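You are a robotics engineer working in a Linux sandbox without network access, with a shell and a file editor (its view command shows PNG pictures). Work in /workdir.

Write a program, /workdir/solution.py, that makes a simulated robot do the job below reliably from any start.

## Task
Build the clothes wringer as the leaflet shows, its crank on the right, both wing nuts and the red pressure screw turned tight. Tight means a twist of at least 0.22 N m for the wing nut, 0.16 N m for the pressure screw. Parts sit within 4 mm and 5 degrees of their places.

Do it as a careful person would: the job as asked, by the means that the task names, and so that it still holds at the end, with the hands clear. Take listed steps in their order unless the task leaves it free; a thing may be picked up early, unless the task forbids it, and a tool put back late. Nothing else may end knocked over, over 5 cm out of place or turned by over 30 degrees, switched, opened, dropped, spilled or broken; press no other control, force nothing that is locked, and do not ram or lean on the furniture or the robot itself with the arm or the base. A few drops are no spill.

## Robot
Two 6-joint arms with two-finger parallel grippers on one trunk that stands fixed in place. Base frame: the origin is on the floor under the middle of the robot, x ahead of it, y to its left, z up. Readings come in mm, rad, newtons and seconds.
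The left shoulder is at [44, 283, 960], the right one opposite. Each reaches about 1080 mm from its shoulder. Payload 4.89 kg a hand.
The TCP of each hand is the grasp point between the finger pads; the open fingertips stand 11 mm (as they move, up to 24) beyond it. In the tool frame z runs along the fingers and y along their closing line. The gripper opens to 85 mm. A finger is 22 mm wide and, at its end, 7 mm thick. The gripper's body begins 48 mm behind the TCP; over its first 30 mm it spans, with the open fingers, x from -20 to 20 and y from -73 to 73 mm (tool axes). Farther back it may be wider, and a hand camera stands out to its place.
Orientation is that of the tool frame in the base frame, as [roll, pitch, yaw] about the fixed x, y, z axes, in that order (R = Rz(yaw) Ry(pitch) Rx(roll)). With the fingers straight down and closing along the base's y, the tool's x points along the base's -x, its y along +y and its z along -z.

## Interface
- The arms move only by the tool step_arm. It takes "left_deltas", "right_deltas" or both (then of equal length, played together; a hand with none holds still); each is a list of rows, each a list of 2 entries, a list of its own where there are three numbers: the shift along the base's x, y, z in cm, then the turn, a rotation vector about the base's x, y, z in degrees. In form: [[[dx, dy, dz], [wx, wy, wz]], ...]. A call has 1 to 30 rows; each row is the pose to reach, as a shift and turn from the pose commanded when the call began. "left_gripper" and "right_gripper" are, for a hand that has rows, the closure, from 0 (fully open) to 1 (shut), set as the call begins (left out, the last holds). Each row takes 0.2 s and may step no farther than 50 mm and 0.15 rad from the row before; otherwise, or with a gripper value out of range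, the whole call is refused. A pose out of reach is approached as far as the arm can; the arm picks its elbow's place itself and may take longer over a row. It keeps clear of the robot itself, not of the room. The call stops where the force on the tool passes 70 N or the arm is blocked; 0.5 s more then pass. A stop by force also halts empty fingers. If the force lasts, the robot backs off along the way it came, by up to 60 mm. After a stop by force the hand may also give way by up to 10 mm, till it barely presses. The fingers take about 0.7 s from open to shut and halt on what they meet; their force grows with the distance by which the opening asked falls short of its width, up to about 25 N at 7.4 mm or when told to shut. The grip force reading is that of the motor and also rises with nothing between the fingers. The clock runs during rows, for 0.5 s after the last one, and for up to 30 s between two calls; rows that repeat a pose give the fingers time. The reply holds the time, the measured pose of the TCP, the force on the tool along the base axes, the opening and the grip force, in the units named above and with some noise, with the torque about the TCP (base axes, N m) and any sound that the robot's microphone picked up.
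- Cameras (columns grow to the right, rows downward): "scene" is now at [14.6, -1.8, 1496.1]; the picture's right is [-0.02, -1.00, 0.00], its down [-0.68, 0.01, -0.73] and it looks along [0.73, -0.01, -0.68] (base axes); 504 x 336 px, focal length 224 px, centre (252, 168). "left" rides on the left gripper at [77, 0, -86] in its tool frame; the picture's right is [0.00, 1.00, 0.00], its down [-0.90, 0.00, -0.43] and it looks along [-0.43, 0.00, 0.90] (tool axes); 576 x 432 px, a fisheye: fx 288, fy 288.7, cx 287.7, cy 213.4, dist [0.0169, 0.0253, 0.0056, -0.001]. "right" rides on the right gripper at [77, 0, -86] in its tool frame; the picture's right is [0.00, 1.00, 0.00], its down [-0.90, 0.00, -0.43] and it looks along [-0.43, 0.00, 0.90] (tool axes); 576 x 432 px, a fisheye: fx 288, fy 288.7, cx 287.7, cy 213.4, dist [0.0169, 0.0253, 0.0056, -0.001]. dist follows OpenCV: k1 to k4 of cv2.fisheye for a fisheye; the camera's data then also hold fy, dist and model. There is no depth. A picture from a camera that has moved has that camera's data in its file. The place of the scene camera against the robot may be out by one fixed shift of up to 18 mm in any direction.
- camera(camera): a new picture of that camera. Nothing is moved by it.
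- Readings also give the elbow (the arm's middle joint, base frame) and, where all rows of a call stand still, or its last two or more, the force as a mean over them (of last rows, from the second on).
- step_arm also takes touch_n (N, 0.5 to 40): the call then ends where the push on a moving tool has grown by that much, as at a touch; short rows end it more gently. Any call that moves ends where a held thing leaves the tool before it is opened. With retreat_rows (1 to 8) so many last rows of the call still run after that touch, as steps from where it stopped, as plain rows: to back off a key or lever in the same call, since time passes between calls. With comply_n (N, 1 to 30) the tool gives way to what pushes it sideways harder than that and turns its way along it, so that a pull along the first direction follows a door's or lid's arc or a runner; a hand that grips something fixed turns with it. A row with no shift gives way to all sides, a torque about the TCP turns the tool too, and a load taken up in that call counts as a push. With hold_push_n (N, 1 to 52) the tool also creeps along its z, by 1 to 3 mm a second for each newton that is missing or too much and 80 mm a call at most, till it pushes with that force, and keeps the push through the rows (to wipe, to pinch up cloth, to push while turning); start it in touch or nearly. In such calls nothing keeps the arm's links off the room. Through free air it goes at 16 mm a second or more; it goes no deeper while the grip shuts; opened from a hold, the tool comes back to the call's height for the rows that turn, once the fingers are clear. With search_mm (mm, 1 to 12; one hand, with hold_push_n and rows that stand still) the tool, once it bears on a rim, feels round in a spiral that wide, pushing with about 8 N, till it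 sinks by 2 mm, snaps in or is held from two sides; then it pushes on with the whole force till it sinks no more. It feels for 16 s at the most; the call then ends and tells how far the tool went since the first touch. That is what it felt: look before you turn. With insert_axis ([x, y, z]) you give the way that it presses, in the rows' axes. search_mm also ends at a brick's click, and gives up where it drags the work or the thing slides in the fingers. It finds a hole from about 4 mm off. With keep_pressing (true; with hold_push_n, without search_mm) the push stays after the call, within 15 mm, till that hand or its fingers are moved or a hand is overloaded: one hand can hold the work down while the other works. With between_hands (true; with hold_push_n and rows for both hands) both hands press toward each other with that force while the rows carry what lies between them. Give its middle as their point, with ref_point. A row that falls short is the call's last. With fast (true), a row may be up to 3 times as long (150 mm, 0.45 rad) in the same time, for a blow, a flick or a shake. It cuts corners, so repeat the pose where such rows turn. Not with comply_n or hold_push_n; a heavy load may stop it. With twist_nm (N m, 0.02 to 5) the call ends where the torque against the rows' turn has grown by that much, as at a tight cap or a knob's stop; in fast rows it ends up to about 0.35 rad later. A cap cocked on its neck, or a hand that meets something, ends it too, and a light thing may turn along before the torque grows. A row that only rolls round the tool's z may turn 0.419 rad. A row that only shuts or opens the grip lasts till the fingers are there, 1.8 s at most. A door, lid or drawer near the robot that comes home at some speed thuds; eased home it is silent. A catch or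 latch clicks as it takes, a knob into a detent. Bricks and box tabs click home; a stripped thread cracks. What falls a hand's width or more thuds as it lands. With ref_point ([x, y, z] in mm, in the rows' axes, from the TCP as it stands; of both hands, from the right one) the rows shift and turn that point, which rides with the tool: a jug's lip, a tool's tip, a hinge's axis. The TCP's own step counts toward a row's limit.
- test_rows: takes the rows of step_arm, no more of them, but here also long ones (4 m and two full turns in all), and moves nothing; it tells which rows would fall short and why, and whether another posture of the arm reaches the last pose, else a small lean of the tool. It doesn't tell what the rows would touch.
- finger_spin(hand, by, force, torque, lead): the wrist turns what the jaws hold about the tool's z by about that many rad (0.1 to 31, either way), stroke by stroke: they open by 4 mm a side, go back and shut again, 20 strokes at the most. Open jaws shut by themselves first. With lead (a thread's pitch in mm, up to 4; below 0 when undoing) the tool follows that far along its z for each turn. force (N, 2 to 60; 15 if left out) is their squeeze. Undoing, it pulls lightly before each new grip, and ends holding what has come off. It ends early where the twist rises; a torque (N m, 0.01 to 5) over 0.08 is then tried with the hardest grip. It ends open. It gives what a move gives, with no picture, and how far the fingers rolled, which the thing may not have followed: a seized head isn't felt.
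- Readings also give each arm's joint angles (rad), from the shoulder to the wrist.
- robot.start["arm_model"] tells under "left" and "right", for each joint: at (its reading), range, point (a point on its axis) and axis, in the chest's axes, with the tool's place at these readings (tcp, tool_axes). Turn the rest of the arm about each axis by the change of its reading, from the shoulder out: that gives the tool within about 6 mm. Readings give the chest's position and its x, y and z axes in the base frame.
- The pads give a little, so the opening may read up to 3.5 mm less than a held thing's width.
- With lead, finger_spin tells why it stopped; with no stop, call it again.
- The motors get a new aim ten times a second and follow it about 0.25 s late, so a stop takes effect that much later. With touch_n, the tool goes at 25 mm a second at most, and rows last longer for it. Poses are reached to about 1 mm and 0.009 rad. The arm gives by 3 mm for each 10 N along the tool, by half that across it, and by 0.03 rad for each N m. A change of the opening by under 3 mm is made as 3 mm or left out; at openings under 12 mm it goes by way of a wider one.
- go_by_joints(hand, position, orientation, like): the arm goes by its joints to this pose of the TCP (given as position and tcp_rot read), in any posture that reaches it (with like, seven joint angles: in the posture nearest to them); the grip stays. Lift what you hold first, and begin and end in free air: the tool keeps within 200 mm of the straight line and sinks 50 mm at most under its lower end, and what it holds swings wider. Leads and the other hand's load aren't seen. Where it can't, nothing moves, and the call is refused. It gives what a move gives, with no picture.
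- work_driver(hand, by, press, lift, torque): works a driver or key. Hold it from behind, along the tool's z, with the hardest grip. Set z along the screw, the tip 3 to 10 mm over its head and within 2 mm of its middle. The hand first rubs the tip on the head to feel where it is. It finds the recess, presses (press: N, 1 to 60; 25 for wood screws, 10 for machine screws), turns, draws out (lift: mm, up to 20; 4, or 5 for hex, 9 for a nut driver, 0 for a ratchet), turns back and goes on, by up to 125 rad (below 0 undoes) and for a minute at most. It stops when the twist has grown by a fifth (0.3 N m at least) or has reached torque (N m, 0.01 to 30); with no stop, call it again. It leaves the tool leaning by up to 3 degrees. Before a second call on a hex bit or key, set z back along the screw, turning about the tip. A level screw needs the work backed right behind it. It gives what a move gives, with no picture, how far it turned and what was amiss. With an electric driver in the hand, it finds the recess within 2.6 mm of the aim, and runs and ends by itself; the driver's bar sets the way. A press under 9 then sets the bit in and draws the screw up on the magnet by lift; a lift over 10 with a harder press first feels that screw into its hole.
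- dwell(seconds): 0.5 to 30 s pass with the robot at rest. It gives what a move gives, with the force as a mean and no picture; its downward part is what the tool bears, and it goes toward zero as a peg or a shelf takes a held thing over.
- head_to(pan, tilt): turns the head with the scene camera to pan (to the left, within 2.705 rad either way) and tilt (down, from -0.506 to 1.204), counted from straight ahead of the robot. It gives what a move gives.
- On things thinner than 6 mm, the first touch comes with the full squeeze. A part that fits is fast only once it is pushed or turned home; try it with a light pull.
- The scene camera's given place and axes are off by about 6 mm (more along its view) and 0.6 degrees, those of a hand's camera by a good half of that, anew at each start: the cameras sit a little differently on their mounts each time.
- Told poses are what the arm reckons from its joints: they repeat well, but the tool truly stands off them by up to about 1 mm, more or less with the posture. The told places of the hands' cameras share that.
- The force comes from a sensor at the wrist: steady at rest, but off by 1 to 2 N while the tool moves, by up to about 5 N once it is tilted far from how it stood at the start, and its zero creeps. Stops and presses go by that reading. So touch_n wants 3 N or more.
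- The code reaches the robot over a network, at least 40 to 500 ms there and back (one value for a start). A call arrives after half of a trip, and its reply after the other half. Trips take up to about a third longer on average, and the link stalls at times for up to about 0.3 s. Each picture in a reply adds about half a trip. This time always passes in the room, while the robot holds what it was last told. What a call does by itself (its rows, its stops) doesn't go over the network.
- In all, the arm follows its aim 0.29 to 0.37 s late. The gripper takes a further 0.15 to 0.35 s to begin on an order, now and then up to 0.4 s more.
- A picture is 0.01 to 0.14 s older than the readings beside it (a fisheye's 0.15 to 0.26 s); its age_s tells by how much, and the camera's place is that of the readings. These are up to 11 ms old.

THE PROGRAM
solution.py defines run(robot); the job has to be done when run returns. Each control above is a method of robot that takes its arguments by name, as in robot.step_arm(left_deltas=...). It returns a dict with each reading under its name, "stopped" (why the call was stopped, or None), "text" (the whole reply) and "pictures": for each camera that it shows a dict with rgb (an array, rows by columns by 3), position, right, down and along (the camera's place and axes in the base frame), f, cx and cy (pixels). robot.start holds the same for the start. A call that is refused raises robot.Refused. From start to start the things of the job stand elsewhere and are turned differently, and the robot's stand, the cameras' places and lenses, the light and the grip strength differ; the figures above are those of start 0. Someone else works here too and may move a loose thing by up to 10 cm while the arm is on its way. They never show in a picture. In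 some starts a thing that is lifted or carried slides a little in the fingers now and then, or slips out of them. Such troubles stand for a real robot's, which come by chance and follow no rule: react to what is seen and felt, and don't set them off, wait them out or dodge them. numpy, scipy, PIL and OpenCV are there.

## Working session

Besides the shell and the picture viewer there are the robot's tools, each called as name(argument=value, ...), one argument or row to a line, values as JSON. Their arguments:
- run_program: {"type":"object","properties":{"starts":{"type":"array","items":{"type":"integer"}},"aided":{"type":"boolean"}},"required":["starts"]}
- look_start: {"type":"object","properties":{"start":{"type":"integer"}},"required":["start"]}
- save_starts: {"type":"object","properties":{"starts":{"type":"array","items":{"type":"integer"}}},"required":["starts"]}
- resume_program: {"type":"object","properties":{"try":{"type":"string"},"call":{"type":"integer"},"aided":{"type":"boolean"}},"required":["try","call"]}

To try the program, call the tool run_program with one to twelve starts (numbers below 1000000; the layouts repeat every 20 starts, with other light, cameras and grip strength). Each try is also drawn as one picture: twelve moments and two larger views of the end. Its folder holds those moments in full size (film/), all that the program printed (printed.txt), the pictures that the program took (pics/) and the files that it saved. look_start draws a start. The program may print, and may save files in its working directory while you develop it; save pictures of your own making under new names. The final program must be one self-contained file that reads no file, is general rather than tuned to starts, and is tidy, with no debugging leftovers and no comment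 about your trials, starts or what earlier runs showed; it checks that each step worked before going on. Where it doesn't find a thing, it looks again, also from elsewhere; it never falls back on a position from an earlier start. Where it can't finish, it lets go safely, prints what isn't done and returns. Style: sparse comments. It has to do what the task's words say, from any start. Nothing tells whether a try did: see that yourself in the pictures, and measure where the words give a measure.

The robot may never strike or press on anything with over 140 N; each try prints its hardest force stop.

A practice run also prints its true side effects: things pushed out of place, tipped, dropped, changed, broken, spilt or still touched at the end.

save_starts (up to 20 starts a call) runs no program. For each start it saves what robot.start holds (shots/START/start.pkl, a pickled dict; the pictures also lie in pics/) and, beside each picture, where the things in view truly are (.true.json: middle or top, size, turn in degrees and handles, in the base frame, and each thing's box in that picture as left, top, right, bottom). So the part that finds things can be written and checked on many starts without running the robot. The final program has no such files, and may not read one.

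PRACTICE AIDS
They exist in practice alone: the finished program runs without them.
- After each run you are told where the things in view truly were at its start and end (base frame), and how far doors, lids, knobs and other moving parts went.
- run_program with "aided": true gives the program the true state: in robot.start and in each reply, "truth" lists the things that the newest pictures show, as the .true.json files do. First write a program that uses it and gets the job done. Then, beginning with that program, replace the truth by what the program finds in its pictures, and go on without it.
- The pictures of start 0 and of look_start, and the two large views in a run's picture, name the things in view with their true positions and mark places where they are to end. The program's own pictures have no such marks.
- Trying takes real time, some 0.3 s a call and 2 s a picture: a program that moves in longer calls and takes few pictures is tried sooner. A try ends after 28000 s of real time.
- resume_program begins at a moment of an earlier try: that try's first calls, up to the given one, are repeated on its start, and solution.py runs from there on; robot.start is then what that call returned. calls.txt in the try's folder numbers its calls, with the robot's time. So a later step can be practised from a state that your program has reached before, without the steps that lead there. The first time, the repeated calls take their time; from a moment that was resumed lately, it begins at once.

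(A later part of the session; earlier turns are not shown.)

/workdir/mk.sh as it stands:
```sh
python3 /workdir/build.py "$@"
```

```bash
cd /workdir && ./mk.sh && cat dev/main.py && cat src/j_run.py && df -h /workdir | tail -1
```

```text
import pickle,time,traceback,base64
STATE=None
STOP_AT=99
TRUTH={};LAST={};NOW=[None];LOG=[];SHOTS=[];CALLS=[0,0.0]
def fmt(x):
    if isinstance(x,(float,np.floating)): return '%.2f'%x
    if isinstance(x,np.ndarray) and x.shape==(6,): x=x*[1,1,1,57.3,57.3,57.3]
    if isinstance(x,(np.ndarray,tuple,list)): return '('+' '.join('%.1f'%v if isinstance(v,(float,np.floating)) else str(v) for v in x)+')'
    return str(x)
SHAPES={id(k.shape):k.name for k in LEAFLET+[STAND]}
def note(*a,views=(),bodies=()):
    line='%d %.0fs '%tuple(CALLS)+' '.join(map(fmt,a))
    if views:
        line+=' #%d'%len(SHOTS)
        SHOTS.append(dict(views=[{k:(cv2.imencode('.jpg',x,[1,93])[1] if k=='rgb' else [(None,T) for _,T in x] if k=='blockers' else x) for k,x in vars(v).items() if k not in('tensor','flow','clear','colours')} for v in views],bodies=[(SHAPES[id(b.shape)],b.T) for b in bodies]))
    if a[0] in('setback','stock','wings'): line+=' T'+' '.join('%d:(%.0f %.0f %.0f)/%s'%(k[0],*place(inv(NOW[1].board),k[1]),v) for n,d in TRUTH.items() if NOW[0] and NOW[0].split()[-1] in n and (NOW[0][:4] in n or 'bearing' not in n) for k,v in d.items())
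    LOG.append(line)
    open('log.txt','w').write('\n'.join(LOG)+'\n')
def rel(t):
    F=LAST['wringer frame'][1]; d=place(rz(-F['yaw']-90),np.subtract(t['centre'],F['centre'])); return '(%.0f %.0f %.0f)/%.0f/%s'%(d[0],d[1],t['centre'][2],(t['yaw']-F['yaw']+90)%180-90,t['tilt'])
def snapshot(job,k):
    if k>3 and 'crank roller' in LAST: note('crank',LAST['crank roller'][0],rel(LAST['crank roller'][1]),'plain',rel(LAST['plain roller'][1]) if k>4 else '')
    return dict(k=k,call=CALLS[0],time=CALLS[1],frame=job.frame,board=job.board,mounts=[a.mount for a in job.arms],parts=[(p.kind.name,p.T,None if p.seat is None else [s is p.seat for s in p.kind.seats].index(True)+1) for p in job.parts])
class Counted:
    def __init__(s,robot): s.r=robot; s.start=robot.start; s.Refused=robot.Refused
    def __getattr__(s,name):
        def call(**k):
            CALLS[0]+=1; r=getattr(s.r,name)(**k); CALLS[1]=float(r.get('time',CALLS[1])); s.last=r
            if r.get('stopped') and 'as much as' not in r['stopped'] or 'sound' in r['text'].lower() or 'heard' in r['text'].lower(): note('  reply',name,r.get('stopped'),[l for l in r['text'].split('\n') if 'sound' in l.lower() or 'heard' in l.lower()])
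            for t in r.get('truth') or []: LAST[t['name']]=(CALLS[0],t)
            for t in r.get('truth') or []: TRUTH.setdefault(t['name'],{}); TRUTH[t['name']]={k:v for k,v in TRUTH[t['name']].items() if k[0]==CALLS[0]}; TRUTH[t['name']][CALLS[0],tuple(t['centre'])]=t.get('yaw')
            return r
        return call
def run(robot):
    job=Builder(Counted(robot)); states=[]; steps=[(kind,seat) for kind in LEAFLET for seat in kind.seats]; k=0
    try:
        if STATE:
            S=min(pickle.loads(base64.b64decode(STATE)),key=lambda S:abs(S['time']-robot.start['time'])); job.S=S; KN={x.name:x for x in LEAFLET}; job.frame,job.board,k=S['frame'],S['board'],S['k']; CALLS[0]=S['call']
            for a,m in zip(job.arms,S['mounts']): a.mount=m
            for name,T,seated in S['parts']:
                p=Part(KN[name]); p.T=T; p.seat=min(p.kind.seats,key=lambda s:misfit(p.kind,T,job.frame@s)[0]) if seated else None; job.parts.append(p)
        else: job.persist(job.survey)
        while True:
            states.append(snapshot(job,k))
            if k>=min(len(steps),STOP_AT): break
            note('=== step',k,steps[k][0].name); NOW[:]=steps[k][0].name,job; job.persist(job.advance,*steps[k]); k+=1
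        if 'experiment' in globals(): experiment(job)
    except Exception as e:
        note('FAILED',traceback.format_exc()[-700:] if not isinstance(e,Setback) else str(e)); print(LOG[-1][-300:])
    try: job.persist(job.stand_back)
    except Exception: note('FAILED back',traceback.format_exc()[-500:])
    if LAST:
        with suppress(Exception): print('END',*[t['name'][:4]+rel(t) for t in job.robot.camera(camera='scene')['truth'] if t['name'].split()[-1] in ' '.join(x.name for x in LEAFLET).split() and 'parts' not in t['name']])
    print('reached step',k,'time',CALLS[1],'setbacks',sum('setback' in l for l in LOG))
    pickle.dump(states,open('states.pkl','wb')); pickle.dump(SHOTS,open('shots.pkl','wb'))


def run(robot):
    builder, steps = Builder(robot), [(kind, seat) for kind in LEAFLET for seat in kind.seats]
    try:
        builder.persist(builder.survey)
        while steps:
            builder.persist(builder.advance, *steps[0])
            del steps[0]
        print("The wringer is built, with both wing nuts and the pressure screw tight.")
    except Setback as trouble:
        print(f"Stopped: {trouble}. Not done: {', '.join(kind.name for kind, _ in steps)}.")
    try:
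        builder.persist(builder.stand_back)
    except Setback as trouble:
        print(f"The hands are not clear: {trouble}.")
/dev/vda        252G  2.4G   79G   3% /
```

run_program(
  starts=[63,69,72,73,74,75,77,78,82,85,90,99],
  aided=true,
)

```text
start 63: the program ran to its end; ended at 3282 s after 1452 calls; force stops 0; side effects: none; picture: runs/027_start63/film.png
truly, at the start (base frame, mm): wringer frame middle [835.0, 40.0, 855.0], turned -90.0 degrees; drip pan middle [783.0, 425.0, 756.0], turned -19.0 degrees; wooden bearing middle [591.0, 211.0, 751.0], turned -110.0 degrees; brass bearing middle [711.0, -90.0, 763.0], turned 77.0 degrees; wooden bearing middle [711.0, -26.0, 760.0], turned 72.0 degrees; brass bearing middle [660.0, 151.0, 763.0], turned 142.0 degrees; crank roller middle [779.0, -192.0, 771.0], turned 0.0 degrees; plain roller middle [750.0, 314.0, 771.0], turned 0.0 degrees; leaf spring middle [745.0, -235.0, 761.0], turned 0.0 degrees; top bar middle [816.0, 231.0, 766.0], turned 1.0 degrees; feed board middle [704.0, -330.0, 766.0], turned -158.0 degrees; wing nut middle [730.0, 84.0, 755.0], turned -122.0 degrees; wing nut middle [674.0, 40.0, 755.0], turned -80.0 degrees; pressure screw middle [624.0, -110.0, 758.0], turned 13.0 degrees; red mailer left inner wall middle [740.0, -458.0, 741.0], turned to 0.0 degrees (shut 90.0, open 0.0); wringer parts board middle [775.0, 40.0, 764.0], turned -90.0 degrees
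truly, at the end (base frame, mm): wringer frame middle [835.0, 39.0, 855.0], turned -90.0 degrees; drip pan middle [836.0, 39.0, 778.0], turned -91.0 degrees; wooden bearing middle [836.0, -71.0, 830.0], turned -90.0 degrees; brass bearing middle [835.0, -71.0, 882.0], turned 90.0 degrees; wooden bearing middle [837.0, 149.0, 830.0], turned 90.0 degrees; brass bearing middle [836.0, 149.0, 882.0], turned 90.0 degrees; crank roller middle [831.0, 9.0, 809.0], turned -90.0 degrees; plain roller middle [835.0, 39.0, 873.0], turned -90.0 degrees; leaf spring middle [836.0, 41.0, 908.0], turned -90.0 degrees; top bar middle [836.0, 39.0, 939.0], turned -90.0 degrees; feed board middle [789.0, 39.0, 855.0], turned -90.0 degrees; wing nut middle [822.0, 149.0, 959.0], turned 48.0 degrees; wing nut middle [850.0, -71.0, 959.0], turned 68.0 degrees; pressure screw middle [836.0, 39.0, 948.0], turned 136.0 degrees; red mailer left front ear middle [655.0, -541.0, 741.0], turned to -0.0 degrees (shut 90.0, open 0.0); red mailer left inner wall middle [740.0, -458.0, 741.0], turned to 0.0 degrees (shut 90.0, open 0.0)
truly, parts that move: red mailer left inner wall turns from 90 (shut) to 0 (open) degrees: 0 at the start, 0 to 0 on the way, 0 at the end; red mailer left front ear turns from 90 (shut) to 0 (open) degrees: -0 at the start, -0 to -0 on the way, -0 at the end; red mailer left wall top turns from 90 (shut) to 0 (open) degrees: 0 at the start, 0 to 0 on the way, 0 at the end; red mailer left outer wall turns from 90 (shut) to 0 (open) degrees: -0 at the start, -0 to -0 on the way, -0 at the end
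The drip pan is in place.
The wooden bearing is in place.
The wooden bearing is in place.
The crank roller is in place.
The plain roller is in place.
Trying again: the part slipped out of the fingers.
The brass bearing is in place.
The brass bearing is in place.
The leaf spring is in place.
The top bar is in place.
The wing nut is in place and has borne a twist of 0.36 N m or more.
The wing nut is in place and has borne a twist of 0.30 N m or more.
The pressure screw is in place and has borne a twist of 1.16 N m or more.
The feed board is in place.
END drip(1 0 778)/-1/0 wood(1 -110 830)/0/0 bras(0 -110 882)/0/0 wood(2 110 830)/0/0 bras(1 110 882)/0/0 cran(-4 -30 809)/0/10 plai(0 0 873)/0/35 leaf(1 2 908)/0/0 top (1 0 939)/0/0 feed(-46 0 855)/0/0 wing(-13 110 959)/-42/0 wing(15 -110 959)/-22/0 pres(1 0 948)/46/0
reached step 13 time 3281.9 setbacks 1

start 69: the program ran to its end; ended at 3252 s after 1376 calls; force stops 0; side effects: none; picture: runs/027_start69/film.png
truly, at the start (base frame, mm): wringer frame middle [789.0, 12.0, 855.0], turned -90.0 degrees; drip pan middle [785.0, 361.0, 756.0], turned 5.0 degrees; wooden bearing middle [659.0, -41.0, 760.0], turned -142.0 degrees; brass bearing middle [616.0, 83.0, 763.0], turned 32.0 degrees; wooden bearing middle [596.0, 132.0, 760.0], turned -30.0 degrees; brass bearing middle [542.0, -113.0, 754.0], turned -78.0 degrees; crank roller middle [733.0, -219.0, 771.0], turned 0.0 degrees; plain roller middle [704.0, 286.0, 771.0], turned 0.0 degrees; leaf spring middle [699.0, -263.0, 761.0], turned 0.0 degrees; top bar middle [703.0, 223.0, 766.0], turned -177.0 degrees; feed board middle [643.0, -325.0, 766.0], turned 4.0 degrees; wing nut middle [571.0, 39.0, 755.0], turned -101.0 degrees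; wing nut middle [577.0, -59.0, 755.0], turned -11.0 degrees; pressure screw middle [609.0, -98.0, 780.0], turned 0.0 degrees; wringer parts board middle [729.0, 12.0, 764.0], turned -90.0 degrees; leaflet middle [1036.0, 113.0, 873.0], turned -95.0 degrees
truly, at the end (base frame, mm): wringer frame middle [789.0, 12.0, 855.0], turned -90.0 degrees; drip pan middle [790.0, 13.0, 778.0], turned 89.0 degrees; wooden bearing middle [789.0, -98.0, 830.0], turned -90.0 degrees; brass bearing middle [791.0, 122.0, 882.0], turned 90.0 degrees; brass bearing middle [790.0, -98.0, 882.0], turned -90.0 degrees; crank roller middle [784.0, -18.0, 810.0], turned -90.0 degrees; plain roller middle [790.0, 12.0, 873.0], turned -90.0 degrees; leaf spring middle [790.0, 12.0, 908.0], turned 90.0 degrees; top bar middle [790.0, 13.0, 939.0], turned 90.0 degrees; feed board middle [743.0, 12.0, 855.0], turned -90.0 degrees; wing nut middle [776.0, 122.0, 959.0], turned 36.0 degrees; wing nut middle [804.0, -98.0, 959.0], turned 94.0 degrees; pressure screw middle [790.0, 13.0, 948.0], turned -75.0 degrees; red mailer left front ear middle [605.0, -541.0, 741.0], turned to -0.0 degrees (shut 90.0, open 0.0); red mailer left inner wall middle [690.0, -458.0, 741.0], turned to 0.0 degrees (shut 90.0, open 0.0); red mailer left wall top middle [690.0, -493.0, 741.0], turned to 0.0 degrees (shut 90.0, open 0.0)
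truly, parts that move: red mailer left inner wall turns from 90 (shut) to 0 (open) degrees: 0 at the start, 0 to 0 on the way, 0 at the end; red mailer left front ear turns from 90 (shut) to 0 (open) degrees: -0 at the start, -0 to -0 on the way, -0 at the end; red mailer left wall top turns from 90 (shut) to 0 (open) degrees: 0 at the start, 0 to 0 on the way, 0 at the end; red mailer left outer wall turns from 90 (shut) to 0 (open) degrees: -0 at the start, -0 to -0 on the way, -0 at the end
The drip pan is in place.
The wooden bearing is in place.
The wooden bearing is in place.
The crank roller is in place.
The plain roller is in place.
The brass bearing is in place.
The brass bearing is in place.
The leaf spring is in place.
The top bar is in place.
The wing nut is in place and has borne a twist of 0.42 N m or more.
The wing nut is in place and has borne a twist of 0.42 N m or more.
The pressure screw is in place and has borne a twist of 0.51 N m or more.
The feed board is in place.
END drip(1 1 778)/-1/0 wood(0 -110 830)/0/0 bras(2 110 882)/0/0 wood(1 111 830)/0/0 bras(1 -110 882)/0/0 cran(-5 -30 810)/0/12 plai(1 0 873)/0/33 leaf(1 0 908)/0/0 top (1 1 939)/0/0 feed(-46 0 855)/0/0 wing(-13 110 959)/-54/0 wing(15 -110 959)/4/0 pres(1 1 948)/15/0
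reached step 13 time 3251.3 setbacks 0

start 72: the program ran to its end; ended at 3354 s after 1368 calls; force stops 0; side effects: none; picture: runs/027_start72/film.png
truly, at the start (base frame, mm): wringer frame middle [835.0, 90.0, 855.0], turned -90.0 degrees; drip pan middle [750.0, 442.0, 756.0], turned 0.0 degrees; wooden bearing middle [590.0, 71.0, 751.0], turned -94.0 degrees; brass bearing middle [736.0, 133.0, 763.0], turned -172.0 degrees; wooden bearing middle [603.0, 145.0, 758.0], turned 121.0 degrees; brass bearing middle [595.0, -25.0, 758.0], turned -63.0 degrees; crank roller middle [779.0, -142.0, 771.0], turned 0.0 degrees; plain roller middle [750.0, 364.0, 771.0], turned 0.0 degrees; leaf spring middle [745.0, -185.0, 761.0], turned 0.0 degrees; top bar middle [745.0, 285.0, 766.0], turned 0.0 degrees; feed board middle [776.0, -306.0, 761.0], turned 150.0 degrees; wing nut middle [670.0, 135.0, 755.0], turned -107.0 degrees; wing nut middle [647.0, 79.0, 755.0], turned 35.0 degrees; pressure screw middle [697.0, -58.0, 758.0], turned -5.0 degrees; wringer parts board middle [775.0, 90.0, 764.0], turned -90.0 degrees
truly, at the end (base frame, mm): wringer frame middle [835.0, 90.0, 855.0], turned -90.0 degrees; drip pan middle [835.0, 89.0, 778.0], turned 90.0 degrees; wooden bearing middle [835.0, -20.0, 830.0], turned -90.0 degrees; brass bearing middle [837.0, 199.0, 882.0], turned 90.0 degrees; wooden bearing middle [836.0, 199.0, 830.0], turned -90.0 degrees; brass bearing middle [836.0, -20.0, 882.0], turned -90.0 degrees; crank roller middle [830.0, 60.0, 810.0], turned -90.0 degrees; plain roller middle [837.0, 90.0, 873.0], turned -90.0 degrees; leaf spring middle [837.0, 89.0, 908.0], turned -90.0 degrees; top bar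 middle [836.0, 90.0, 939.0], turned 90.0 degrees; feed board middle [789.0, 90.0, 855.0], turned -90.0 degrees; wing nut middle [822.0, 200.0, 959.0], turned 41.0 degrees; wing nut middle [850.0, -20.0, 959.0], turned 70.0 degrees; pressure screw middle [836.0, 90.0, 948.0], turned 105.0 degrees; red mailer left front ear middle [655.0, -491.0, 741.0], turned to -0.0 degrees (shut 90.0, open 0.0); red mailer front wall middle [654.0, -600.0, 741.0], turned to 0.0 degrees (shut 90.0, open 0.0)
truly, parts that move: red mailer left inner wall turns from 90 (shut) to 0 (open) degrees: 0 at the start, 0 to 0 on the way, 0 at the end; red mailer left front ear turns from 90 (shut) to 0 (open) degrees: -0 at the start, -0 to -0 on the way, -0 at the end; red mailer front wall turns from 90 (shut) to 0 (open) degrees: 0 at the start, 0 to 0 on the way, 0 at the end; red mailer left wall top turns from 90 (shut) to 0 (open) degrees: 0 at the start, 0 to 0 on the way, 0 at the end
The drip pan is in place.
The wooden bearing is in place.
The wooden bearing is in place.
The crank roller is in place.
The plain roller is in place.
The brass bearing is in place.
The brass bearing is in place.
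The leaf spring is in place.
The top bar is in place.
The wing nut is in place and has borne a twist of 0.32 N m or more.
The wing nut is in place and has borne a twist of 0.42 N m or more.
The pressure screw is in place and has borne a twist of 0.59 N m or more.
The feed board is in place.
END drip(0 -1 778)/0/0 wood(0 -110 830)/0/0 bras(2 109 882)/0/0 wood(1 109 830)/0/0 bras(1 -110 882)/0/0 cran(-5 -30 810)/0/12 plai(2 0 873)/0/33 leaf(2 -1 908)/0/0 top (1 0 939)/0/0 feed(-46 0 855)/0/0 wing(-13 110 959)/-49/0 wing(15 -110 959)/-20/0 pres(1 0 948)/15/0
reached step 13 time 3353.4 setbacks 0

start 73: the program ran to its end; ended at 3324 s after 1388 calls; force stops 0; side effects: none; picture: runs/027_start73/film.png
truly, at the start (base frame, mm): wringer frame middle [889.0, 6.0, 855.0], turned -90.0 degrees; drip pan middle [828.0, 389.0, 756.0], turned -15.0 degrees; wooden bearing middle [729.0, 122.0, 760.0], turned -9.0 degrees; brass bearing middle [643.0, -24.0, 754.0], turned -140.0 degrees; wooden bearing middle [771.0, 25.0, 760.0], turned -130.0 degrees; brass bearing middle [768.0, -46.0, 763.0], turned -15.0 degrees; crank roller middle [832.0, -225.0, 771.0], turned 0.0 degrees; plain roller middle [806.0, 281.0, 771.0], turned 0.0 degrees; leaf spring middle [797.0, -268.0, 761.0], turned 0.0 degrees; top bar middle [800.0, 202.0, 766.0], turned 0.0 degrees; feed board middle [802.0, -384.0, 760.0], turned 3.0 degrees; wing nut middle [703.0, 57.0, 755.0], turned 114.0 degrees; wing nut middle [698.0, -58.0, 755.0], turned -23.0 degrees; pressure screw middle [763.0, -135.0, 758.0], turned -166.0 degrees; red mailer left inner wall middle [790.0, -508.0, 741.0], turned to 0.0 degrees (shut 90.0, open 0.0)
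truly, at the end (base frame, mm): wringer frame middle [889.0, 6.0, 855.0], turned -91.0 degrees; drip pan middle [890.0, 7.0, 778.0], turned 89.0 degrees; wooden bearing middle [889.0, -104.0, 830.0], turned -91.0 degrees; brass bearing middle [890.0, -104.0, 882.0], turned -91.0 degrees; wooden bearing middle [891.0, 116.0, 830.0], turned -91.0 degrees; brass bearing middle [892.0, 116.0, 882.0], turned 89.0 degrees; crank roller middle [884.0, -23.0, 810.0], turned -90.0 degrees; plain roller middle [891.0, 6.0, 873.0], turned -91.0 degrees; leaf spring middle [891.0, 6.0, 908.0], turned 89.0 degrees; top bar middle [890.0, 6.0, 939.0], turned 90.0 degrees; feed board middle [843.0, 6.0, 855.0], turned -91.0 degrees; wing nut middle [877.0, 116.0, 959.0], turned 27.0 degrees; wing nut middle [904.0, -104.0, 959.0], turned 91.0 degrees; pressure screw middle [890.0, 6.0, 948.0], turned 104.0 degrees; red mailer left front ear middle [705.0, -591.0, 741.0], turned to -0.0 degrees (shut 90.0, open 0.0)
truly, parts that move: red mailer left inner wall turns from 90 (shut) to 0 (open) degrees: 0 at the start, 0 to 0 on the way, 0 at the end; red mailer left front ear turns from 90 (shut) to 0 (open) degrees: -0 at the start, -0 to -0 on the way, -0 at the end; red mailer left wall top turns from 90 (shut) to 0 (open) degrees: 0 at the start, 0 to 0 on the way, 0 at the end
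The drip pan is in place.
The wooden bearing is in place.
The wooden bearing is in place.
The crank roller is in place.
The plain roller is in place.
The brass bearing is in place.
The brass bearing is in place.
The leaf spring is in place.
The top bar is in place.
The wing nut is in place and has borne a twist of 0.44 N m or more.
The wing nut is in place and has borne a twist of 0.33 N m or more.
The pressure screw is in place and has borne a twist of 0.51 N m or more.
The feed board is in place.
END drip(1 1 778)/0/0 wood(2 -110 830)/0/0 bras(3 -110 882)/0/0 wood(0 110 830)/0/0 bras(1 110 882)/0/0 cran(-4 -29 810)/1/12 plai(2 0 873)/0/33 leaf(2 0 908)/0/0 top (1 0 939)/1/0 feed(-46 -1 855)/0/0 wing(-14 110 959)/-62/0 wing(17 -110 959)/2/0 pres(1 0 948)/15/0
reached step 13 time 3324.3 setbacks 0

start 74: the program ran to its end; ended at 4389 s after 1754 calls; force stops 0; side effects: none; picture: runs/027_start74/film.png
truly, at the start (base frame, mm): wringer frame middle [842.0, -45.0, 855.0], turned -89.0 degrees; drip pan middle [735.0, 307.0, 756.0], turned 7.0 degrees; wooden bearing middle [606.0, -40.0, 756.0], turned -180.0 degrees; brass bearing middle [798.0, -200.0, 763.0], turned 5.0 degrees; wooden bearing middle [620.0, 60.0, 760.0], turned -94.0 degrees; brass bearing middle [669.0, 55.0, 763.0], turned 104.0 degrees; crank roller middle [790.0, -278.0, 771.0], turned 1.0 degrees; plain roller middle [752.0, 227.0, 771.0], turned 1.0 degrees; leaf spring middle [756.0, -322.0, 761.0], turned 1.0 degrees; top bar middle [749.0, 148.0, 766.0], turned 1.0 degrees; feed board middle [796.0, -453.0, 756.0], turned 179.0 degrees; wing nut middle [604.0, 12.0, 747.0], turned -73.0 degrees; wing nut middle [676.0, -26.0, 756.0], turned -117.0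 degrees; pressure screw middle [604.0, -139.0, 750.0], turned 161.0 degrees; wringer parts board middle [782.0, -46.0, 764.0], turned -89.0 degrees
truly, at the end (base frame, mm): wringer frame middle [842.0, -46.0, 855.0], turned -89.0 degrees; drip pan middle [843.0, -47.0, 778.0], turned 91.0 degrees; wooden bearing middle [845.0, -156.0, 830.0], turned -89.0 degrees; brass bearing middle [845.0, -157.0, 882.0], turned -89.0 degrees; brass bearing middle [842.0, 64.0, 882.0], turned 91.0 degrees; crank roller middle [839.0, -75.0, 809.0], turned -89.0 degrees; plain roller middle [843.0, -46.0, 873.0], turned -89.0 degrees; leaf spring middle [843.0, -46.0, 908.0], turned 91.0 degrees; top bar middle [843.0, -46.0, 939.0], turned 91.0 degrees; feed board middle [796.0, -46.0, 855.0], turned -89.0 degrees; wing nut middle [859.0, -156.0, 959.0], turned 86.0 degrees; wing nut middle [827.0, 64.0, 959.0], turned 34.0 degrees; pressure screw middle [843.0, -46.0, 948.0], turned 108.0 degrees; red mailer left front ear middle [655.0, -641.0, 741.0], turned to -0.0 degrees (shut 90.0, open 0.0); red mailer left inner wall middle [740.0, -558.0, 741.0], turned to 0.0 degrees (shut 90.0, open 0.0); red mailer left wall top middle [740.0, -593.0, 741.0], turned to 0.0 degrees (shut 90.0, open 0.0)
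truly, parts that move: red mailer left front ear turns from 90 (shut) to 0 (open) degrees: -0 at the start, -0 to -0 on the way, -0 at the end; red mailer left inner wall turns from 90 (shut) to 0 (open) degrees: 0 at the start, 0 to 0 on the way, 0 at the end; red mailer left wall top turns from 90 (shut) to 0 (open) degrees: 0 at the start, 0 to 0 on the way, 0 at the end
The drip pan is in place.
The wooden bearing is in place.
The wooden bearing is in place.
The crank roller is in place.
The plain roller is in place.
The brass bearing is in place.
Trying again: the fingers met something.
Trying again: the fingers met something.
The brass bearing is in place.
The leaf spring is in place.
The top bar is in place.
The wing nut is in place and has borne a twist of 0.34 N m or more.
Trying again: the fingers met something.
Trying again: stopped in row 22 (left hand): the arm was blocked (arm near the robot's body); the commanded pose is now the measured one.
The wing nut is in place and has borne a twist of 0.46 N m or more.
The pressure screw is in place and has borne a twist of 0.39 N m or more.
Trying again: a pose was out of reach.
The feed board is in place.
END drip(1 -1 778)/0/0 wood(1 -110 830)/0/0 bras(1 -111 882)/0/1 wood(2 110 830)/0/0 bras(2 110 882)/0/1 cran(-4 -29 809)/0/11 plai(1 -0 873)/0/34 leaf(1 -0 908)/0/1 top (1 -0 939)/0/0 feed(-46 1 855)/0/0 wing(15 -110 959)/-5/0 wing(-13 110 959)/-57/0 pres(1 -0 948)/17/0
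reached step 13 time 4388.2 setbacks 5

start 75: the program ran to its end; ended at 3539 s after 1495 calls; force stops 0; side effects: none; picture: runs/027_start75/film.png
truly, at the start (base frame, mm): wringer frame middle [785.0, 40.0, 855.0], turned -90.0 degrees; drip pan middle [728.0, 393.0, 756.0], turned 179.0 degrees; wooden bearing middle [570.0, 159.0, 760.0], turned -81.0 degrees; brass bearing middle [622.0, -107.0, 763.0], turned 1.0 degrees; wooden bearing middle [543.0, 34.0, 751.0], turned 64.0 degrees; brass bearing middle [537.0, -115.0, 754.0], turned 92.0 degrees; crank roller middle [729.0, -192.0, 771.0], turned 0.0 degrees; plain roller middle [700.0, 314.0, 771.0], turned 0.0 degrees; leaf spring middle [678.0, -271.0, 761.0], turned -177.0 degrees; top bar middle [695.0, 235.0, 766.0], turned 0.0 degrees; feed board middle [687.0, -377.0, 750.0], turned 180.0 degrees; wing nut middle [631.0, 60.0, 755.0], turned -30.0 degrees; wing nut middle [605.0, 0.0, 759.0], turned 0.0 degrees; pressure screw middle [569.0, -57.0, 758.0], turned 169.0 degrees; wringer parts board middle [725.0, 40.0, 764.0], turned -90.0 degrees; red mailer left inner wall middle [690.0, -458.0, 741.0], turned to 0.0 degrees (shut 90.0, open 0.0)
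truly, at the end (base frame, mm): wringer frame middle [785.0, 40.0, 855.0], turned -90.0 degrees; drip pan middle [784.0, 41.0, 778.0], turned -90.0 degrees; wooden bearing middle [786.0, 150.0, 830.0], turned -90.0 degrees; brass bearing middle [786.0, 149.0, 882.0], turned -90.0 degrees; wooden bearing middle [785.0, -70.0, 830.0], turned 90.0 degrees; brass bearing middle [786.0, -70.0, 882.0], turned 90.0 degrees; crank roller middle [780.0, 10.0, 810.0], turned -90.0 degrees; plain roller middle [786.0, 39.0, 873.0], turned 90.0 degrees; leaf spring middle [786.0, 40.0, 908.0], turned -90.0 degrees; top bar middle [786.0, 40.0, 939.0], turned 90.0 degrees; feed board middle [739.0, 41.0, 855.0], turned -90.0 degrees; wing nut middle [772.0, 150.0, 959.0], turned 19.0 degrees; wing nut middle [800.0, -70.0, 959.0], turned -116.0 degrees; pressure screw middle [786.0, 40.0, 948.0], turned 102.0 degrees; red mailer left front ear middle [605.0, -541.0, 741.0], turned to -0.0 degrees (shut 90.0, open 0.0); red mailer left inner wall middle [690.0, -458.0, 741.0], turned to 0.0 degrees (shut 90.0, open 0.0)
truly, parts that move: red mailer left inner wall turns from 90 (shut) to 0 (open) degrees: 0 at the start, 0 to 0 on the way, 0 at the end; red mailer left front ear turns from 90 (shut) to 0 (open) degrees: -0 at the start, -0 to -0 on the way, -0 at the end; red mailer left wall top turns from 90 (shut) to 0 (open) degrees: 0 at the start, 0 to 0 on the way, 0 at the end; red mailer left outer wall turns from 90 (shut) to 0 (open) degrees: -0 at the start, -0 to -0 on the way, -0 at the end
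The drip pan is in place.
The wooden bearing is in place.
The wooden bearing is in place.
The crank roller is in place.
The plain roller is in place.
The brass bearing is in place.
The brass bearing is in place.
The leaf spring is in place.
The top bar is in place.
The wing nut is in place and has borne a twist of 0.39 N m or more.
The wing nut is in place and has borne a twist of 0.39 N m or more.
The pressure screw is in place and has borne a twist of 0.58 N m or more.
The feed board is in place.
END drip(-1 1 778)/0/0 wood(1 110 830)/0/0 bras(1 109 882)/0/0 wood(0 -110 830)/0/0 bras(1 -110 882)/0/0 cran(-5 -30 810)/0/12 plai(1 -1 873)/0/11 leaf(1 0 908)/0/0 top (1 0 939)/0/0 feed(-46 1 855)/0/0 wing(-13 110 959)/-71/0 wing(15 -110 959)/-26/0 pres(1 0 948)/12/0
reached step 13 time 3538.7 setbacks 0

start 77: the program ran to its end; ended at 3539 s after 1332 calls; force stops 0; side effects: none; picture: runs/027_start77/film.png
truly, at the start (base frame, mm): wringer frame middle [839.0, -72.0, 855.0], turned -90.0 degrees; drip pan middle [755.0, 280.0, 756.0], turned 0.0 degrees; wooden bearing middle [593.0, 93.0, 751.0], turned 22.0 degrees; brass bearing middle [589.0, -89.0, 753.0], turned -169.0 degrees; wooden bearing middle [597.0, 13.0, 755.0], turned -149.0 degrees; brass bearing middle [654.0, -142.0, 763.0], turned 156.0 degrees; crank roller middle [783.0, -304.0, 771.0], turned 0.0 degrees; plain roller middle [755.0, 202.0, 771.0], turned 0.0 degrees; leaf spring middle [748.0, -347.0, 761.0], turned 0.0 degrees; top bar middle [750.0, 123.0, 766.0], turned 0.0 degrees; feed board middle [748.0, -422.0, 766.0], turned 0.0 degrees; wing nut middle [721.0, -12.0, 755.0], turned 26.0 degrees; wing nut middle [708.0, -73.0, 755.0], turned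 174.0 degrees; pressure screw middle [653.0, -215.0, 758.0], turned -84.0 degrees; wringer parts board middle [779.0, -72.0, 764.0], turned -90.0 degrees; red mailer left inner wall middle [740.0, -558.0, 741.0], turned to 0.0 degrees (shut 90.0, open 0.0)
truly, at the end (base frame, mm): wringer frame middle [839.0, -72.0, 855.0], turned -90.0 degrees; drip pan middle [839.0, -72.0, 778.0], turned 90.0 degrees; brass bearing middle [840.0, -183.0, 882.0], turned -90.0 degrees; wooden bearing middle [841.0, 38.0, 830.0], turned 90.0 degrees; brass bearing middle [841.0, 37.0, 882.0], turned -90.0 degrees; crank roller middle [834.0, -102.0, 810.0], turned -90.0 degrees; plain roller middle [841.0, -73.0, 873.0], turned 90.0 degrees; leaf spring middle [841.0, -72.0, 908.0], turned 90.0 degrees; top bar middle [840.0, -72.0, 939.0], turned 90.0 degrees; feed board middle [794.0, -72.0, 855.0], turned -90.0 degrees; wing nut middle [827.0, 38.0, 959.0], turned 33.0 degrees; wing nut middle [854.0, -182.0, 959.0], turned 63.0 degrees; pressure screw middle [840.0, -72.0, 948.0], turned 104.0 degrees; red mailer left front ear middle [655.0, -641.0, 741.0], turned to -0.0 degrees (shut 90.0, open 0.0); red mailer left inner wall middle [740.0, -558.0, 741.0], turned to 0.0 degrees (shut 90.0, open 0.0); red mailer left wall top middle [740.0, -593.0, 741.0], turned to 0.0 degrees (shut 90.0, open 0.0)
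truly, parts that move: red mailer left inner wall turns from 90 (shut) to 0 (open) degrees: 0 at the start, 0 to 0 on the way, 0 at the end; red mailer left front ear turns from 90 (shut) to 0 (open) degrees: -0 at the start, -0 to -0 on the way, -0 at the end; red mailer left wall top turns from 90 (shut) to 0 (open) degrees: 0 at the start, 0 to 0 on the way, 0 at the end; red mailer left outer wall turns from 90 (shut) to 0 (open) degrees: -0 at the start, -0 to -0 on the way, -0 at the end
The drip pan is in place.
The wooden bearing is in place.
The wooden bearing is in place.
The crank roller is in place.
The plain roller is in place.
The brass bearing is in place.
The brass bearing is in place.
The leaf spring is in place.
The top bar is in place.
The wing nut is in place and has borne a twist of 0.32 N m or more.
The wing nut is in place and has borne a twist of 0.40 N m or more.
The pressure screw is in place and has borne a twist of 0.76 N m or more.
Trying again: the part slipped out of the fingers.
The feed board is in place.
END drip(0 0 778)/0/0 wood(1 -110 830)/0/0 bras(1 -111 882)/0/0 wood(2 110 830)/0/0 bras(2 109 882)/0/0 cran(-5 -30 810)/0/12 plai(2 -1 873)/0/11 leaf(2 0 908)/0/0 top (1 0 939)/0/0 feed(-45 0 855)/0/0 wing(-12 110 959)/-57/0 wing(15 -110 959)/-27/0 pres(1 0 948)/14/0
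reached step 13 time 3538.1 setbacks 1

start 78: the program ran to its end; ended at 3542 s after 1417 calls; force stops 0; side effects: none; picture: runs/027_start78/film.png
truly, at the start (base frame, mm): wringer frame middle [841.0, 43.0, 855.0], turned -90.0 degrees; drip pan middle [712.0, 432.0, 756.0], turned 19.0 degrees; wooden bearing middle [664.0, 139.0, 760.0], turned 138.0 degrees; brass bearing middle [593.0, 11.0, 754.0], turned -68.0 degrees; wooden bearing middle [602.0, 83.0, 755.0], turned 135.0 degrees; brass bearing middle [592.0, -179.0, 754.0], turned -122.0 degrees; crank roller middle [785.0, -189.0, 771.0], turned 0.0 degrees; plain roller middle [756.0, 317.0, 771.0], turned 0.0 degrees; leaf spring middle [751.0, -232.0, 761.0], turned 0.0 degrees; top bar middle [751.0, 238.0, 766.0], turned 0.0 degrees; feed board middle [675.0, -359.0, 759.0], turned 147.0 degrees; wing nut middle [720.0, 51.0, 755.0], turned -90.0 degrees; wing nut middle [669.0, -28.0, 755.0], turned -75.0 degrees; pressure screw middle [720.0, -69.0, 758.0], turned -69.0 degrees; wringer parts board middle [781.0, 43.0, 764.0], turned -90.0 degrees; red mailer left inner wall middle [740.0, -458.0, 741.0], turned to 0.0 degrees (shut 90.0, open 0.0)
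truly, at the end (base frame, mm): wringer frame middle [841.0, 43.0, 855.0], turned -90.0 degrees; drip pan middle [841.0, 43.0, 778.0], turned 90.0 degrees; wooden bearing middle [842.0, 152.0, 830.0], turned 90.0 degrees; brass bearing middle [842.0, 153.0, 882.0], turned -90.0 degrees; wooden bearing middle [841.0, -68.0, 830.0], turned 90.0 degrees; brass bearing middle [842.0, -68.0, 882.0], turned -90.0 degrees; crank roller middle [836.0, 14.0, 810.0], turned -90.0 degrees; plain roller middle [843.0, 43.0, 873.0], turned -90.0 degrees; leaf spring middle [842.0, 42.0, 908.0], turned -90.0 degrees; top bar middle [842.0, 42.0, 939.0], turned -90.0 degrees; feed board middle [795.0, 43.0, 855.0], turned -90.0 degrees; wing nut middle [828.0, 153.0, 959.0], turned 56.0 degrees; wing nut middle [856.0, -67.0, 959.0], turned 68.0 degrees; pressure screw middle [842.0, 42.0, 948.0], turned 59.0 degrees; red mailer left front ear middle [655.0, -541.0, 741.0], turned to -0.0 degrees (shut 90.0, open 0.0); red mailer left inner wall middle [740.0, -458.0, 741.0], turned to 0.0 degrees (shut 90.0, open 0.0)
truly, parts that move: red mailer left inner wall turns from 90 (shut) to 0 (open) degrees: 0 at the start, 0 to 0 on the way, 0 at the end; red mailer left front ear turns from 90 (shut) to 0 (open) degrees: -0 at the start, -0 to -0 on the way, -0 at the end; red mailer left wall top turns from 90 (shut) to 0 (open) degrees: 0 at the start, 0 to 0 on the way, -0 at the end
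The drip pan is in place.
The wooden bearing is in place.
The wooden bearing is in place.
The crank roller is in place.
The plain roller is in place.
The brass bearing is in place.
The brass bearing is in place.
The leaf spring is in place.
The top bar is in place.
Trying again: stopped in row 20 (right hand): the arm was blocked (arm near the robot's body); the commanded pose is now the measured one.
The wing nut is in place and has borne a twist of 0.30 N m or more.
The wing nut is in place and has borne a twist of 0.34 N m or more.
The pressure screw is in place and has borne a twist of 0.24 N m or more.
The feed board is in place.
END drip(0 0 778)/0/0 wood(1 109 830)/0/0 bras(1 110 882)/0/0 wood(0 -111 830)/0/0 bras(1 -111 882)/0/0 cran(-5 -29 810)/0/12 plai(2 0 873)/0/11 leaf(1 -1 908)/0/0 top (1 -1 939)/0/0 feed(-46 0 855)/0/0 wing(-13 110 959)/-34/0 wing(15 -110 959)/-22/0 pres(1 -1 948)/-31/0
reached step 13 time 3541.6 setbacks 1

start 82: the program ran to its end; ended at 3176 s after 1365 calls; force stops 0; side effects: none; picture: runs/027_start82/film.png
truly, at the start (base frame, mm): wringer frame middle [785.0, 92.0, 855.0], turned -91.0 degrees; drip pan middle [706.0, 445.0, 756.0], turned -1.0 degrees; wooden bearing middle [547.0, 230.0, 755.0], turned -145.0 degrees; brass bearing middle [686.0, 138.0, 763.0], turned 167.0 degrees; wooden bearing middle [603.0, 174.0, 760.0], turned -96.0 degrees; brass bearing middle [611.0, 57.0, 763.0], turned -173.0 degrees; crank roller middle [726.0, -139.0, 771.0], turned -1.0 degrees; plain roller middle [705.0, 367.0, 771.0], turned -1.0 degrees; leaf spring middle [691.0, -182.0, 761.0], turned -1.0 degrees; top bar middle [699.0, 288.0, 766.0], turned -1.0 degrees; feed board middle [672.0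, -300.0, 761.0], turned 13.0 degrees; wing nut middle [623.0, 117.0, 755.0], turned 66.0 degrees; wing nut middle [545.0, 64.0, 747.0], turned 35.0 degrees; pressure screw middle [669.0, 36.0, 758.0], turned 63.0 degrees; red mailer left inner wall middle [690.0, -408.0, 741.0], turned to 0.0 degrees (shut 90.0, open 0.0); red mailer left wall top middle [690.0, -443.0, 741.0], turned to 0.0 degrees (shut 90.0, open 0.0)
truly, at the end (base frame, mm): wringer frame middle [785.0, 92.0, 855.0], turned -91.0 degrees; drip pan middle [787.0, 92.0, 778.0], turned 89.0 degrees; wooden bearing middle [785.0, -19.0, 830.0], turned -91.0 degrees; brass bearing middle [788.0, 201.0, 882.0], turned -91.0 degrees; brass bearing middle [784.0, -19.0, 882.0], turned 89.0 degrees; crank roller middle [781.0, 62.0, 809.0], turned -91.0 degrees; plain roller middle [786.0, 92.0, 873.0], turned 89.0 degrees; leaf spring middle [786.0, 91.0, 908.0], turned 89.0 degrees; top bar middle [786.0, 91.0, 939.0], turned -91.0 degrees; feed board middle [740.0, 93.0, 855.0], turned -91.0 degrees; wing nut middle [774.0, 202.0, 959.0], turned 26.0 degrees; wing nut middle [799.0, -18.0, 959.0], turned -124.0 degrees; pressure screw middle [786.0, 91.0, 948.0], turned 75.0 degrees; red mailer left front ear middle [605.0, -491.0, 741.0], turned to -0.0 degrees (shut 90.0, open 0.0); red mailer left wall top middle [690.0, -443.0, 741.0], turned to 0.0 degrees (shut 90.0, open 0.0); red mailer front wall middle [604.0, -600.0, 741.0], turned to 0.0 degrees (shut 90.0, open 0.0)
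truly, parts that move: red mailer left inner wall turns from 90 (shut) to 0 (open) degrees: 0 at the start, 0 to 0 on the way, 0 at the end; red mailer left wall top turns from 90 (shut) to 0 (open) degrees: 0 at the start, 0 to 0 on the way, 0 at the end; red mailer left front ear turns from 90 (shut) to 0 (open) degrees: -0 at the start, -0 to -0 on the way, -0 at the end; red mailer front wall turns from 90 (shut) to 0 (open) degrees: 0 at the start, 0 to 0 on the way, 0 at the end
The drip pan is in place.
The wooden bearing is in place.
The wooden bearing is in place.
The crank roller is in place.
The plain roller is in place.
The brass bearing is in place.
The brass bearing is in place.
The leaf spring is in place.
Trying again: the part slipped out of the fingers.
The top bar is in place.
The wing nut is in place and has borne a twist of 0.35 N m or more.
Trying again: the part slipped out of the fingers.
The wing nut is in place and has borne a twist of 0.38 N m or more.
The pressure screw is in place and has borne a twist of 0.69 N m or more.
The feed board is in place.
reached step 13 time 3176.4 setbacks 2

start 85: the program ran to its end; ended at 4157 s after 1908 calls; force stops 0; side effects: none; picture: runs/027_start85/film.png
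truly, at the start (base frame, mm): wringer frame middle [985.0, -140.0, 855.0], turned -91.0 degrees; drip pan middle [890.0, 215.0, 756.0], turned -5.0 degrees; brass bearing middle [765.0, -40.0, 763.0], turned 65.0 degrees; wooden bearing middle [848.0, -240.0, 760.0], turned -161.0 degrees; brass bearing middle [776.0, -292.0, 763.0], turned 0.0 degrees; crank roller middle [923.0, -370.0, 771.0], turned -1.0 degrees; plain roller middle [907.0, 136.0, 771.0], turned -1.0 degrees; leaf spring middle [888.0, -412.0, 761.0], turned -1.0 degrees; top bar middle [847.0, 77.0, 766.0], turned 1.0 degrees; feed board middle [891.0, -508.0, 766.0], turned 172.0 degrees; wing nut middle [857.0, -133.0, 755.0], turned -1.0 degrees; wing nut middle [804.0, -175.0, 759.0], turned -1.0 degrees; pressure screw middle [749.0, -213.0, 753.0], turned -1.0 degrees
truly, at the end (base frame, mm): wringer frame middle [980.0, -142.0, 855.0], turned -92.0 degrees; drip pan middle [980.0, -142.0, 778.0], turned -92.0 degrees; wooden bearing middle [984.0, -32.0, 830.0], turned 88.0 degrees; brass bearing middle [985.0, -32.0, 882.0], turned 88.0 degrees; wooden bearing middle [977.0, -252.0, 830.0], turned 88.0 degrees; brass bearing middle [978.0, -252.0, 882.0], turned -92.0 degrees; crank roller middle [974.0, -171.0, 810.0], turned -92.0 degrees; plain roller middle [982.0, -142.0, 873.0], turned -92.0 degrees; leaf spring middle [982.0, -142.0, 908.0], turned 88.0 degrees; top bar middle [981.0, -142.0, 939.0], turned 88.0 degrees; feed board middle [935.0, -140.0, 855.0], turned -92.0 degrees; wing nut middle [970.0, -32.0, 959.0], turned 48.0 degrees; wing nut middle [992.0, -252.0, 959.0], turned -98.0 degrees; pressure screw middle [981.0, -142.0, 948.0], turned 103.0 degrees
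truly, parts that move: red mailer left inner wall turns from 90 (shut) to 0 (open) degrees: 0 at the start, 0 to 0 on the way, 0 at the end; red mailer left wall top turns from 90 (shut) to 0 (open) degrees: 0 at the start, 0 to 0 on the way, 0 at the end; red mailer left outer wall turns from 90 (shut) to 0 (open) degrees: -0 at the start, -0 to -0 on the way, -0 at the end; red mailer left front ear turns from 90 (shut) to 0 (open) degrees: -0 at the start, -0 to -0 on the way, -0 at the end
The drip pan is in place.
The wooden bearing is in place.
The wooden bearing is in place.
The crank roller is in place.
The plain roller is in place.
The brass bearing is in place.
The brass bearing is in place.
The leaf spring is in place.
The top bar is in place.
The wing nut is in place and has borne a twist of 0.30 N m or more.
The wing nut is in place and has borne a twist of 0.51 N m or more.
Trying again: a pose was out of reach.
Trying again: a pose was out of reach.
The pressure screw is in place and has borne a twist of 0.58 N m or more.
The feed board is in place.
END drip(0 0 778)/0/0 wood(0 110 830)/0/0 bras(1 110 882)/0/0 wood(1 -110 830)/0/0 bras(2 -110 882)/0/0 cran(-5 -29 810)/0/12 plai(2 0 873)/0/78 leaf(2 0 908)/0/0 top (1 0 939)/0/0 feed(-45 0 855)/0/0 wing(-14 110 959)/-40/0 wing(16 -110 959)/-6/0 pres(1 0 948)/15/0
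reached step 13 time 4156.4 setbacks 2

start 90: the program ran to its end; ended at 3576 s after 1564 calls; force stops 0; side effects: none; picture: runs/027_start90/film.png
truly, at the start (base frame, mm): wringer frame middle [937.0, 105.0, 855.0], turned -89.0 degrees; drip pan middle [847.0, 456.0, 756.0], turned 1.0 degrees; wooden bearing middle [738.0, 241.0, 760.0], turned 38.0 degrees; brass bearing middle [791.0, 205.0, 763.0], turned 168.0 degrees; wooden bearing middle [782.0, 80.0, 760.0], turned 61.0 degrees; brass bearing middle [784.0, -46.0, 763.0], turned -34.0 degrees; crank roller middle [885.0, -127.0, 771.0], turned 1.0 degrees; plain roller middle [849.0, 378.0, 771.0], turned 1.0 degrees; leaf spring middle [851.0, -171.0, 761.0], turned 1.0 degrees; top bar middle [845.0, 299.0, 766.0], turned 1.0 degrees; feed board middle [821.0, -299.0, 761.0], turned -22.0 degrees; wing nut middle [690.0, 115.0, 747.0], turned 49.0 degrees; wing nut middle [697.0, 20.0, 746.0], turned -128.0 degrees; pressure screw middle [872.0, -53.0, 758.0], turned -177.0 degrees
truly, at the end (base frame, mm): wringer frame middle [938.0, 104.0, 855.0], turned -89.0 degrees; drip pan middle [940.0, 103.0, 778.0], turned 90.0 degrees; wooden bearing middle [937.0, 213.0, 830.0], turned -89.0 degrees; brass bearing middle [938.0, 214.0, 882.0], turned -89.0 degrees; wooden bearing middle [940.0, -7.0, 830.0], turned 91.0 degrees; brass bearing middle [941.0, -6.0, 882.0], turned -89.0 degrees; crank roller middle [933.0, 74.0, 810.0], turned -89.0 degrees; plain roller middle [940.0, 103.0, 873.0], turned 91.0 degrees; leaf spring middle [940.0, 103.0, 908.0], turned -89.0 degrees; top bar middle [939.0, 103.0, 939.0], turned -90.0 degrees; feed board middle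 [892.0, 104.0, 855.0], turned -89.0 degrees; wing nut middle [923.0, 214.0, 959.0], turned 48.0 degrees; wing nut middle [955.0, -6.0, 959.0], turned 73.0 degrees; pressure screw middle [939.0, 103.0, 948.0], turned 106.0 degrees; red mailer left front ear middle [755.0, -491.0, 741.0], turned to -0.0 degrees (shut 90.0, open 0.0)
truly, parts that move: red mailer left inner wall turns from 90 (shut) to 0 (open) degrees: 0 at the start, 0 to 0 on the way, 0 at the end; red mailer left front ear turns from 90 (shut) to 0 (open) degrees: -0 at the start, -0 to -0 on the way, -0 at the end; red mailer left outer wall turns from 90 (shut) to 0 (open) degrees: -0 at the start, -0 to -0 on the way, -0 at the end; red mailer left wall top turns from 90 (shut) to 0 (open) degrees: 0 at the start, 0 to 0 on the way, 0 at the end; red mailer left back ear turns from 90 (shut) to 0 (open) degrees: 0 at the start, 0 to 0 on the way, 0 at the end
The drip pan is in place.
The wooden bearing is in place.
The wooden bearing is in place.
The crank roller is in place.
The plain roller is in place.
The brass bearing is in place.
The brass bearing is in place.
The leaf spring is in place.
The top bar is in place.
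The wing nut is in place and has borne a twist of 0.35 N m or more.
The wing nut is in place and has borne a twist of 0.31 N m or more.
Trying again: a pose was out of reach.
The pressure screw is in place and has borne a twist of 1.07 N m or more.
The feed board is in place.
END drip(2 -1 778)/-1/0 wood(1 109 830)/0/0 bras(2 110 882)/0/0 wood(0 -111 830)/0/0 bras(1 -110 882)/0/0 cran(-6 -30 810)/0/12 plai(2 -1 873)/0/11 leaf(2 -1 908)/0/0 top (1 -1 939)/-1/0 feed(-46 1 855)/0/0 wing(-13 110 959)/-43/0 wing(15 -110 959)/-18/0 pres(1 -1 948)/15/0
reached step 13 time 3575.9 setbacks 1

start 99: the program ran to its end; ended at 3561 s after 1537 calls; force stops 0; side effects: none; picture: runs/027_start99/film.png
truly, at the start (base frame, mm): wringer frame middle [935.0, -10.0, 855.0], turned -90.0 degrees; drip pan middle [934.0, 384.0, 756.0], turned 17.0 degrees; wooden bearing middle [802.0, 398.0, 751.0], turned 179.0 degrees; brass bearing middle [839.0, -107.0, 763.0], turned 96.0 degrees; wooden bearing middle [827.0, -149.0, 760.0], turned 4.0 degrees; brass bearing middle [694.0, 16.0, 758.0], turned -14.0 degrees; crank roller middle [879.0, -242.0, 771.0], turned 0.0 degrees; plain roller middle [848.0, 277.0, 769.0], turned -172.0 degrees; leaf spring middle [845.0, -285.0, 761.0], turned 0.0 degrees; top bar middle [845.0, 185.0, 766.0], turned 0.0 degrees; feed board middle [930.0, -346.0, 766.0], turned 4.0 degrees; wing nut middle [755.0, 43.0, 755.0], turned -96.0 degrees; wing nut middle [737.0, -65.0, 755.0], turned 38.0 degrees; pressure screw middle [722.0, -144.0, 758.0], turned -139.0 degrees; red mailer left inner wall middle [840.0, -508.0, 741.0], turned to 0.0 degrees (shut 90.0, open 0.0); red mailer left wall top middle [840.0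, -543.0, 741.0], turned to 0.0 degrees (shut 90.0, open 0.0)
truly, at the end (base frame, mm): wringer frame middle [934.0, -10.0, 855.0], turned -90.0 degrees; drip pan middle [936.0, -11.0, 778.0], turned -90.0 degrees; wooden bearing middle [934.0, -120.0, 830.0], turned 90.0 degrees; brass bearing middle [936.0, 100.0, 882.0], turned 90.0 degrees; brass bearing middle [935.0, -121.0, 882.0], turned -90.0 degrees; crank roller middle [929.0, -40.0, 810.0], turned -90.0 degrees; plain roller middle [936.0, -10.0, 873.0], turned 90.0 degrees; leaf spring middle [936.0, -11.0, 908.0], turned 90.0 degrees; top bar middle [935.0, -10.0, 939.0], turned -91.0 degrees; feed board middle [889.0, -9.0, 855.0], turned -90.0 degrees; wing nut middle [949.0, -120.0, 959.0], turned 81.0 degrees; pressure screw middle [935.0, -10.0, 948.0], turned 150.0 degrees; red mailer left front ear middle [755.0, -591.0, 741.0], turned to -0.0 degrees (shut 90.0, open 0.0)
truly, parts that move: red mailer left inner wall turns from 90 (shut) to 0 (open) degrees: 0 at the start, 0 to 0 on the way, 0 at the end; red mailer left wall top turns from 90 (shut) to 0 (open) degrees: 0 at the start, 0 to 0 on the way, 0 at the end; red mailer left front ear turns from 90 (shut) to 0 (open) degrees: -0 at the start, -0 to -0 on the way, -0 at the end; red mailer left outer wall turns from 90 (shut) to 0 (open) degrees: -0 at the start, -0 to -0 on the way, -0 at the end
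Trying again: the part slipped out of the fingers.
The drip pan is in place.
The wooden bearing is in place.
Trying again: the part slipped out of the fingers.
The wooden bearing is in place.
The crank roller is in place.
The plain roller is in place.
The brass bearing is in place.
The brass bearing is in place.
The leaf spring is in place.
The top bar is in place.
The wing nut is in place and has borne a twist of 0.38 N m or more.
The wing nut is in place and has borne a twist of 0.40 N m or more.
Trying again: the fingers met something.
The pressure screw is in place and has borne a twist of 0.31 N m or more.
The feed board is in place.
END drip(2 -1 778)/0/0 wood(0 -110 830)/0/0 bras(2 110 882)/0/0 bras(1 -111 882)/0/0 cran(-5 -30 810)/0/12 plai(2 0 873)/0/11 leaf(2 -1 908)/0/0 top (1 0 939)/-1/0 feed(-45 1 855)/0/0 wing(-13 110 959)/33/0 wing(15 -110 959)/-9/0 pres(1 0 948)/60/0
reached step 13 time 3561.0 setbacks 3
```

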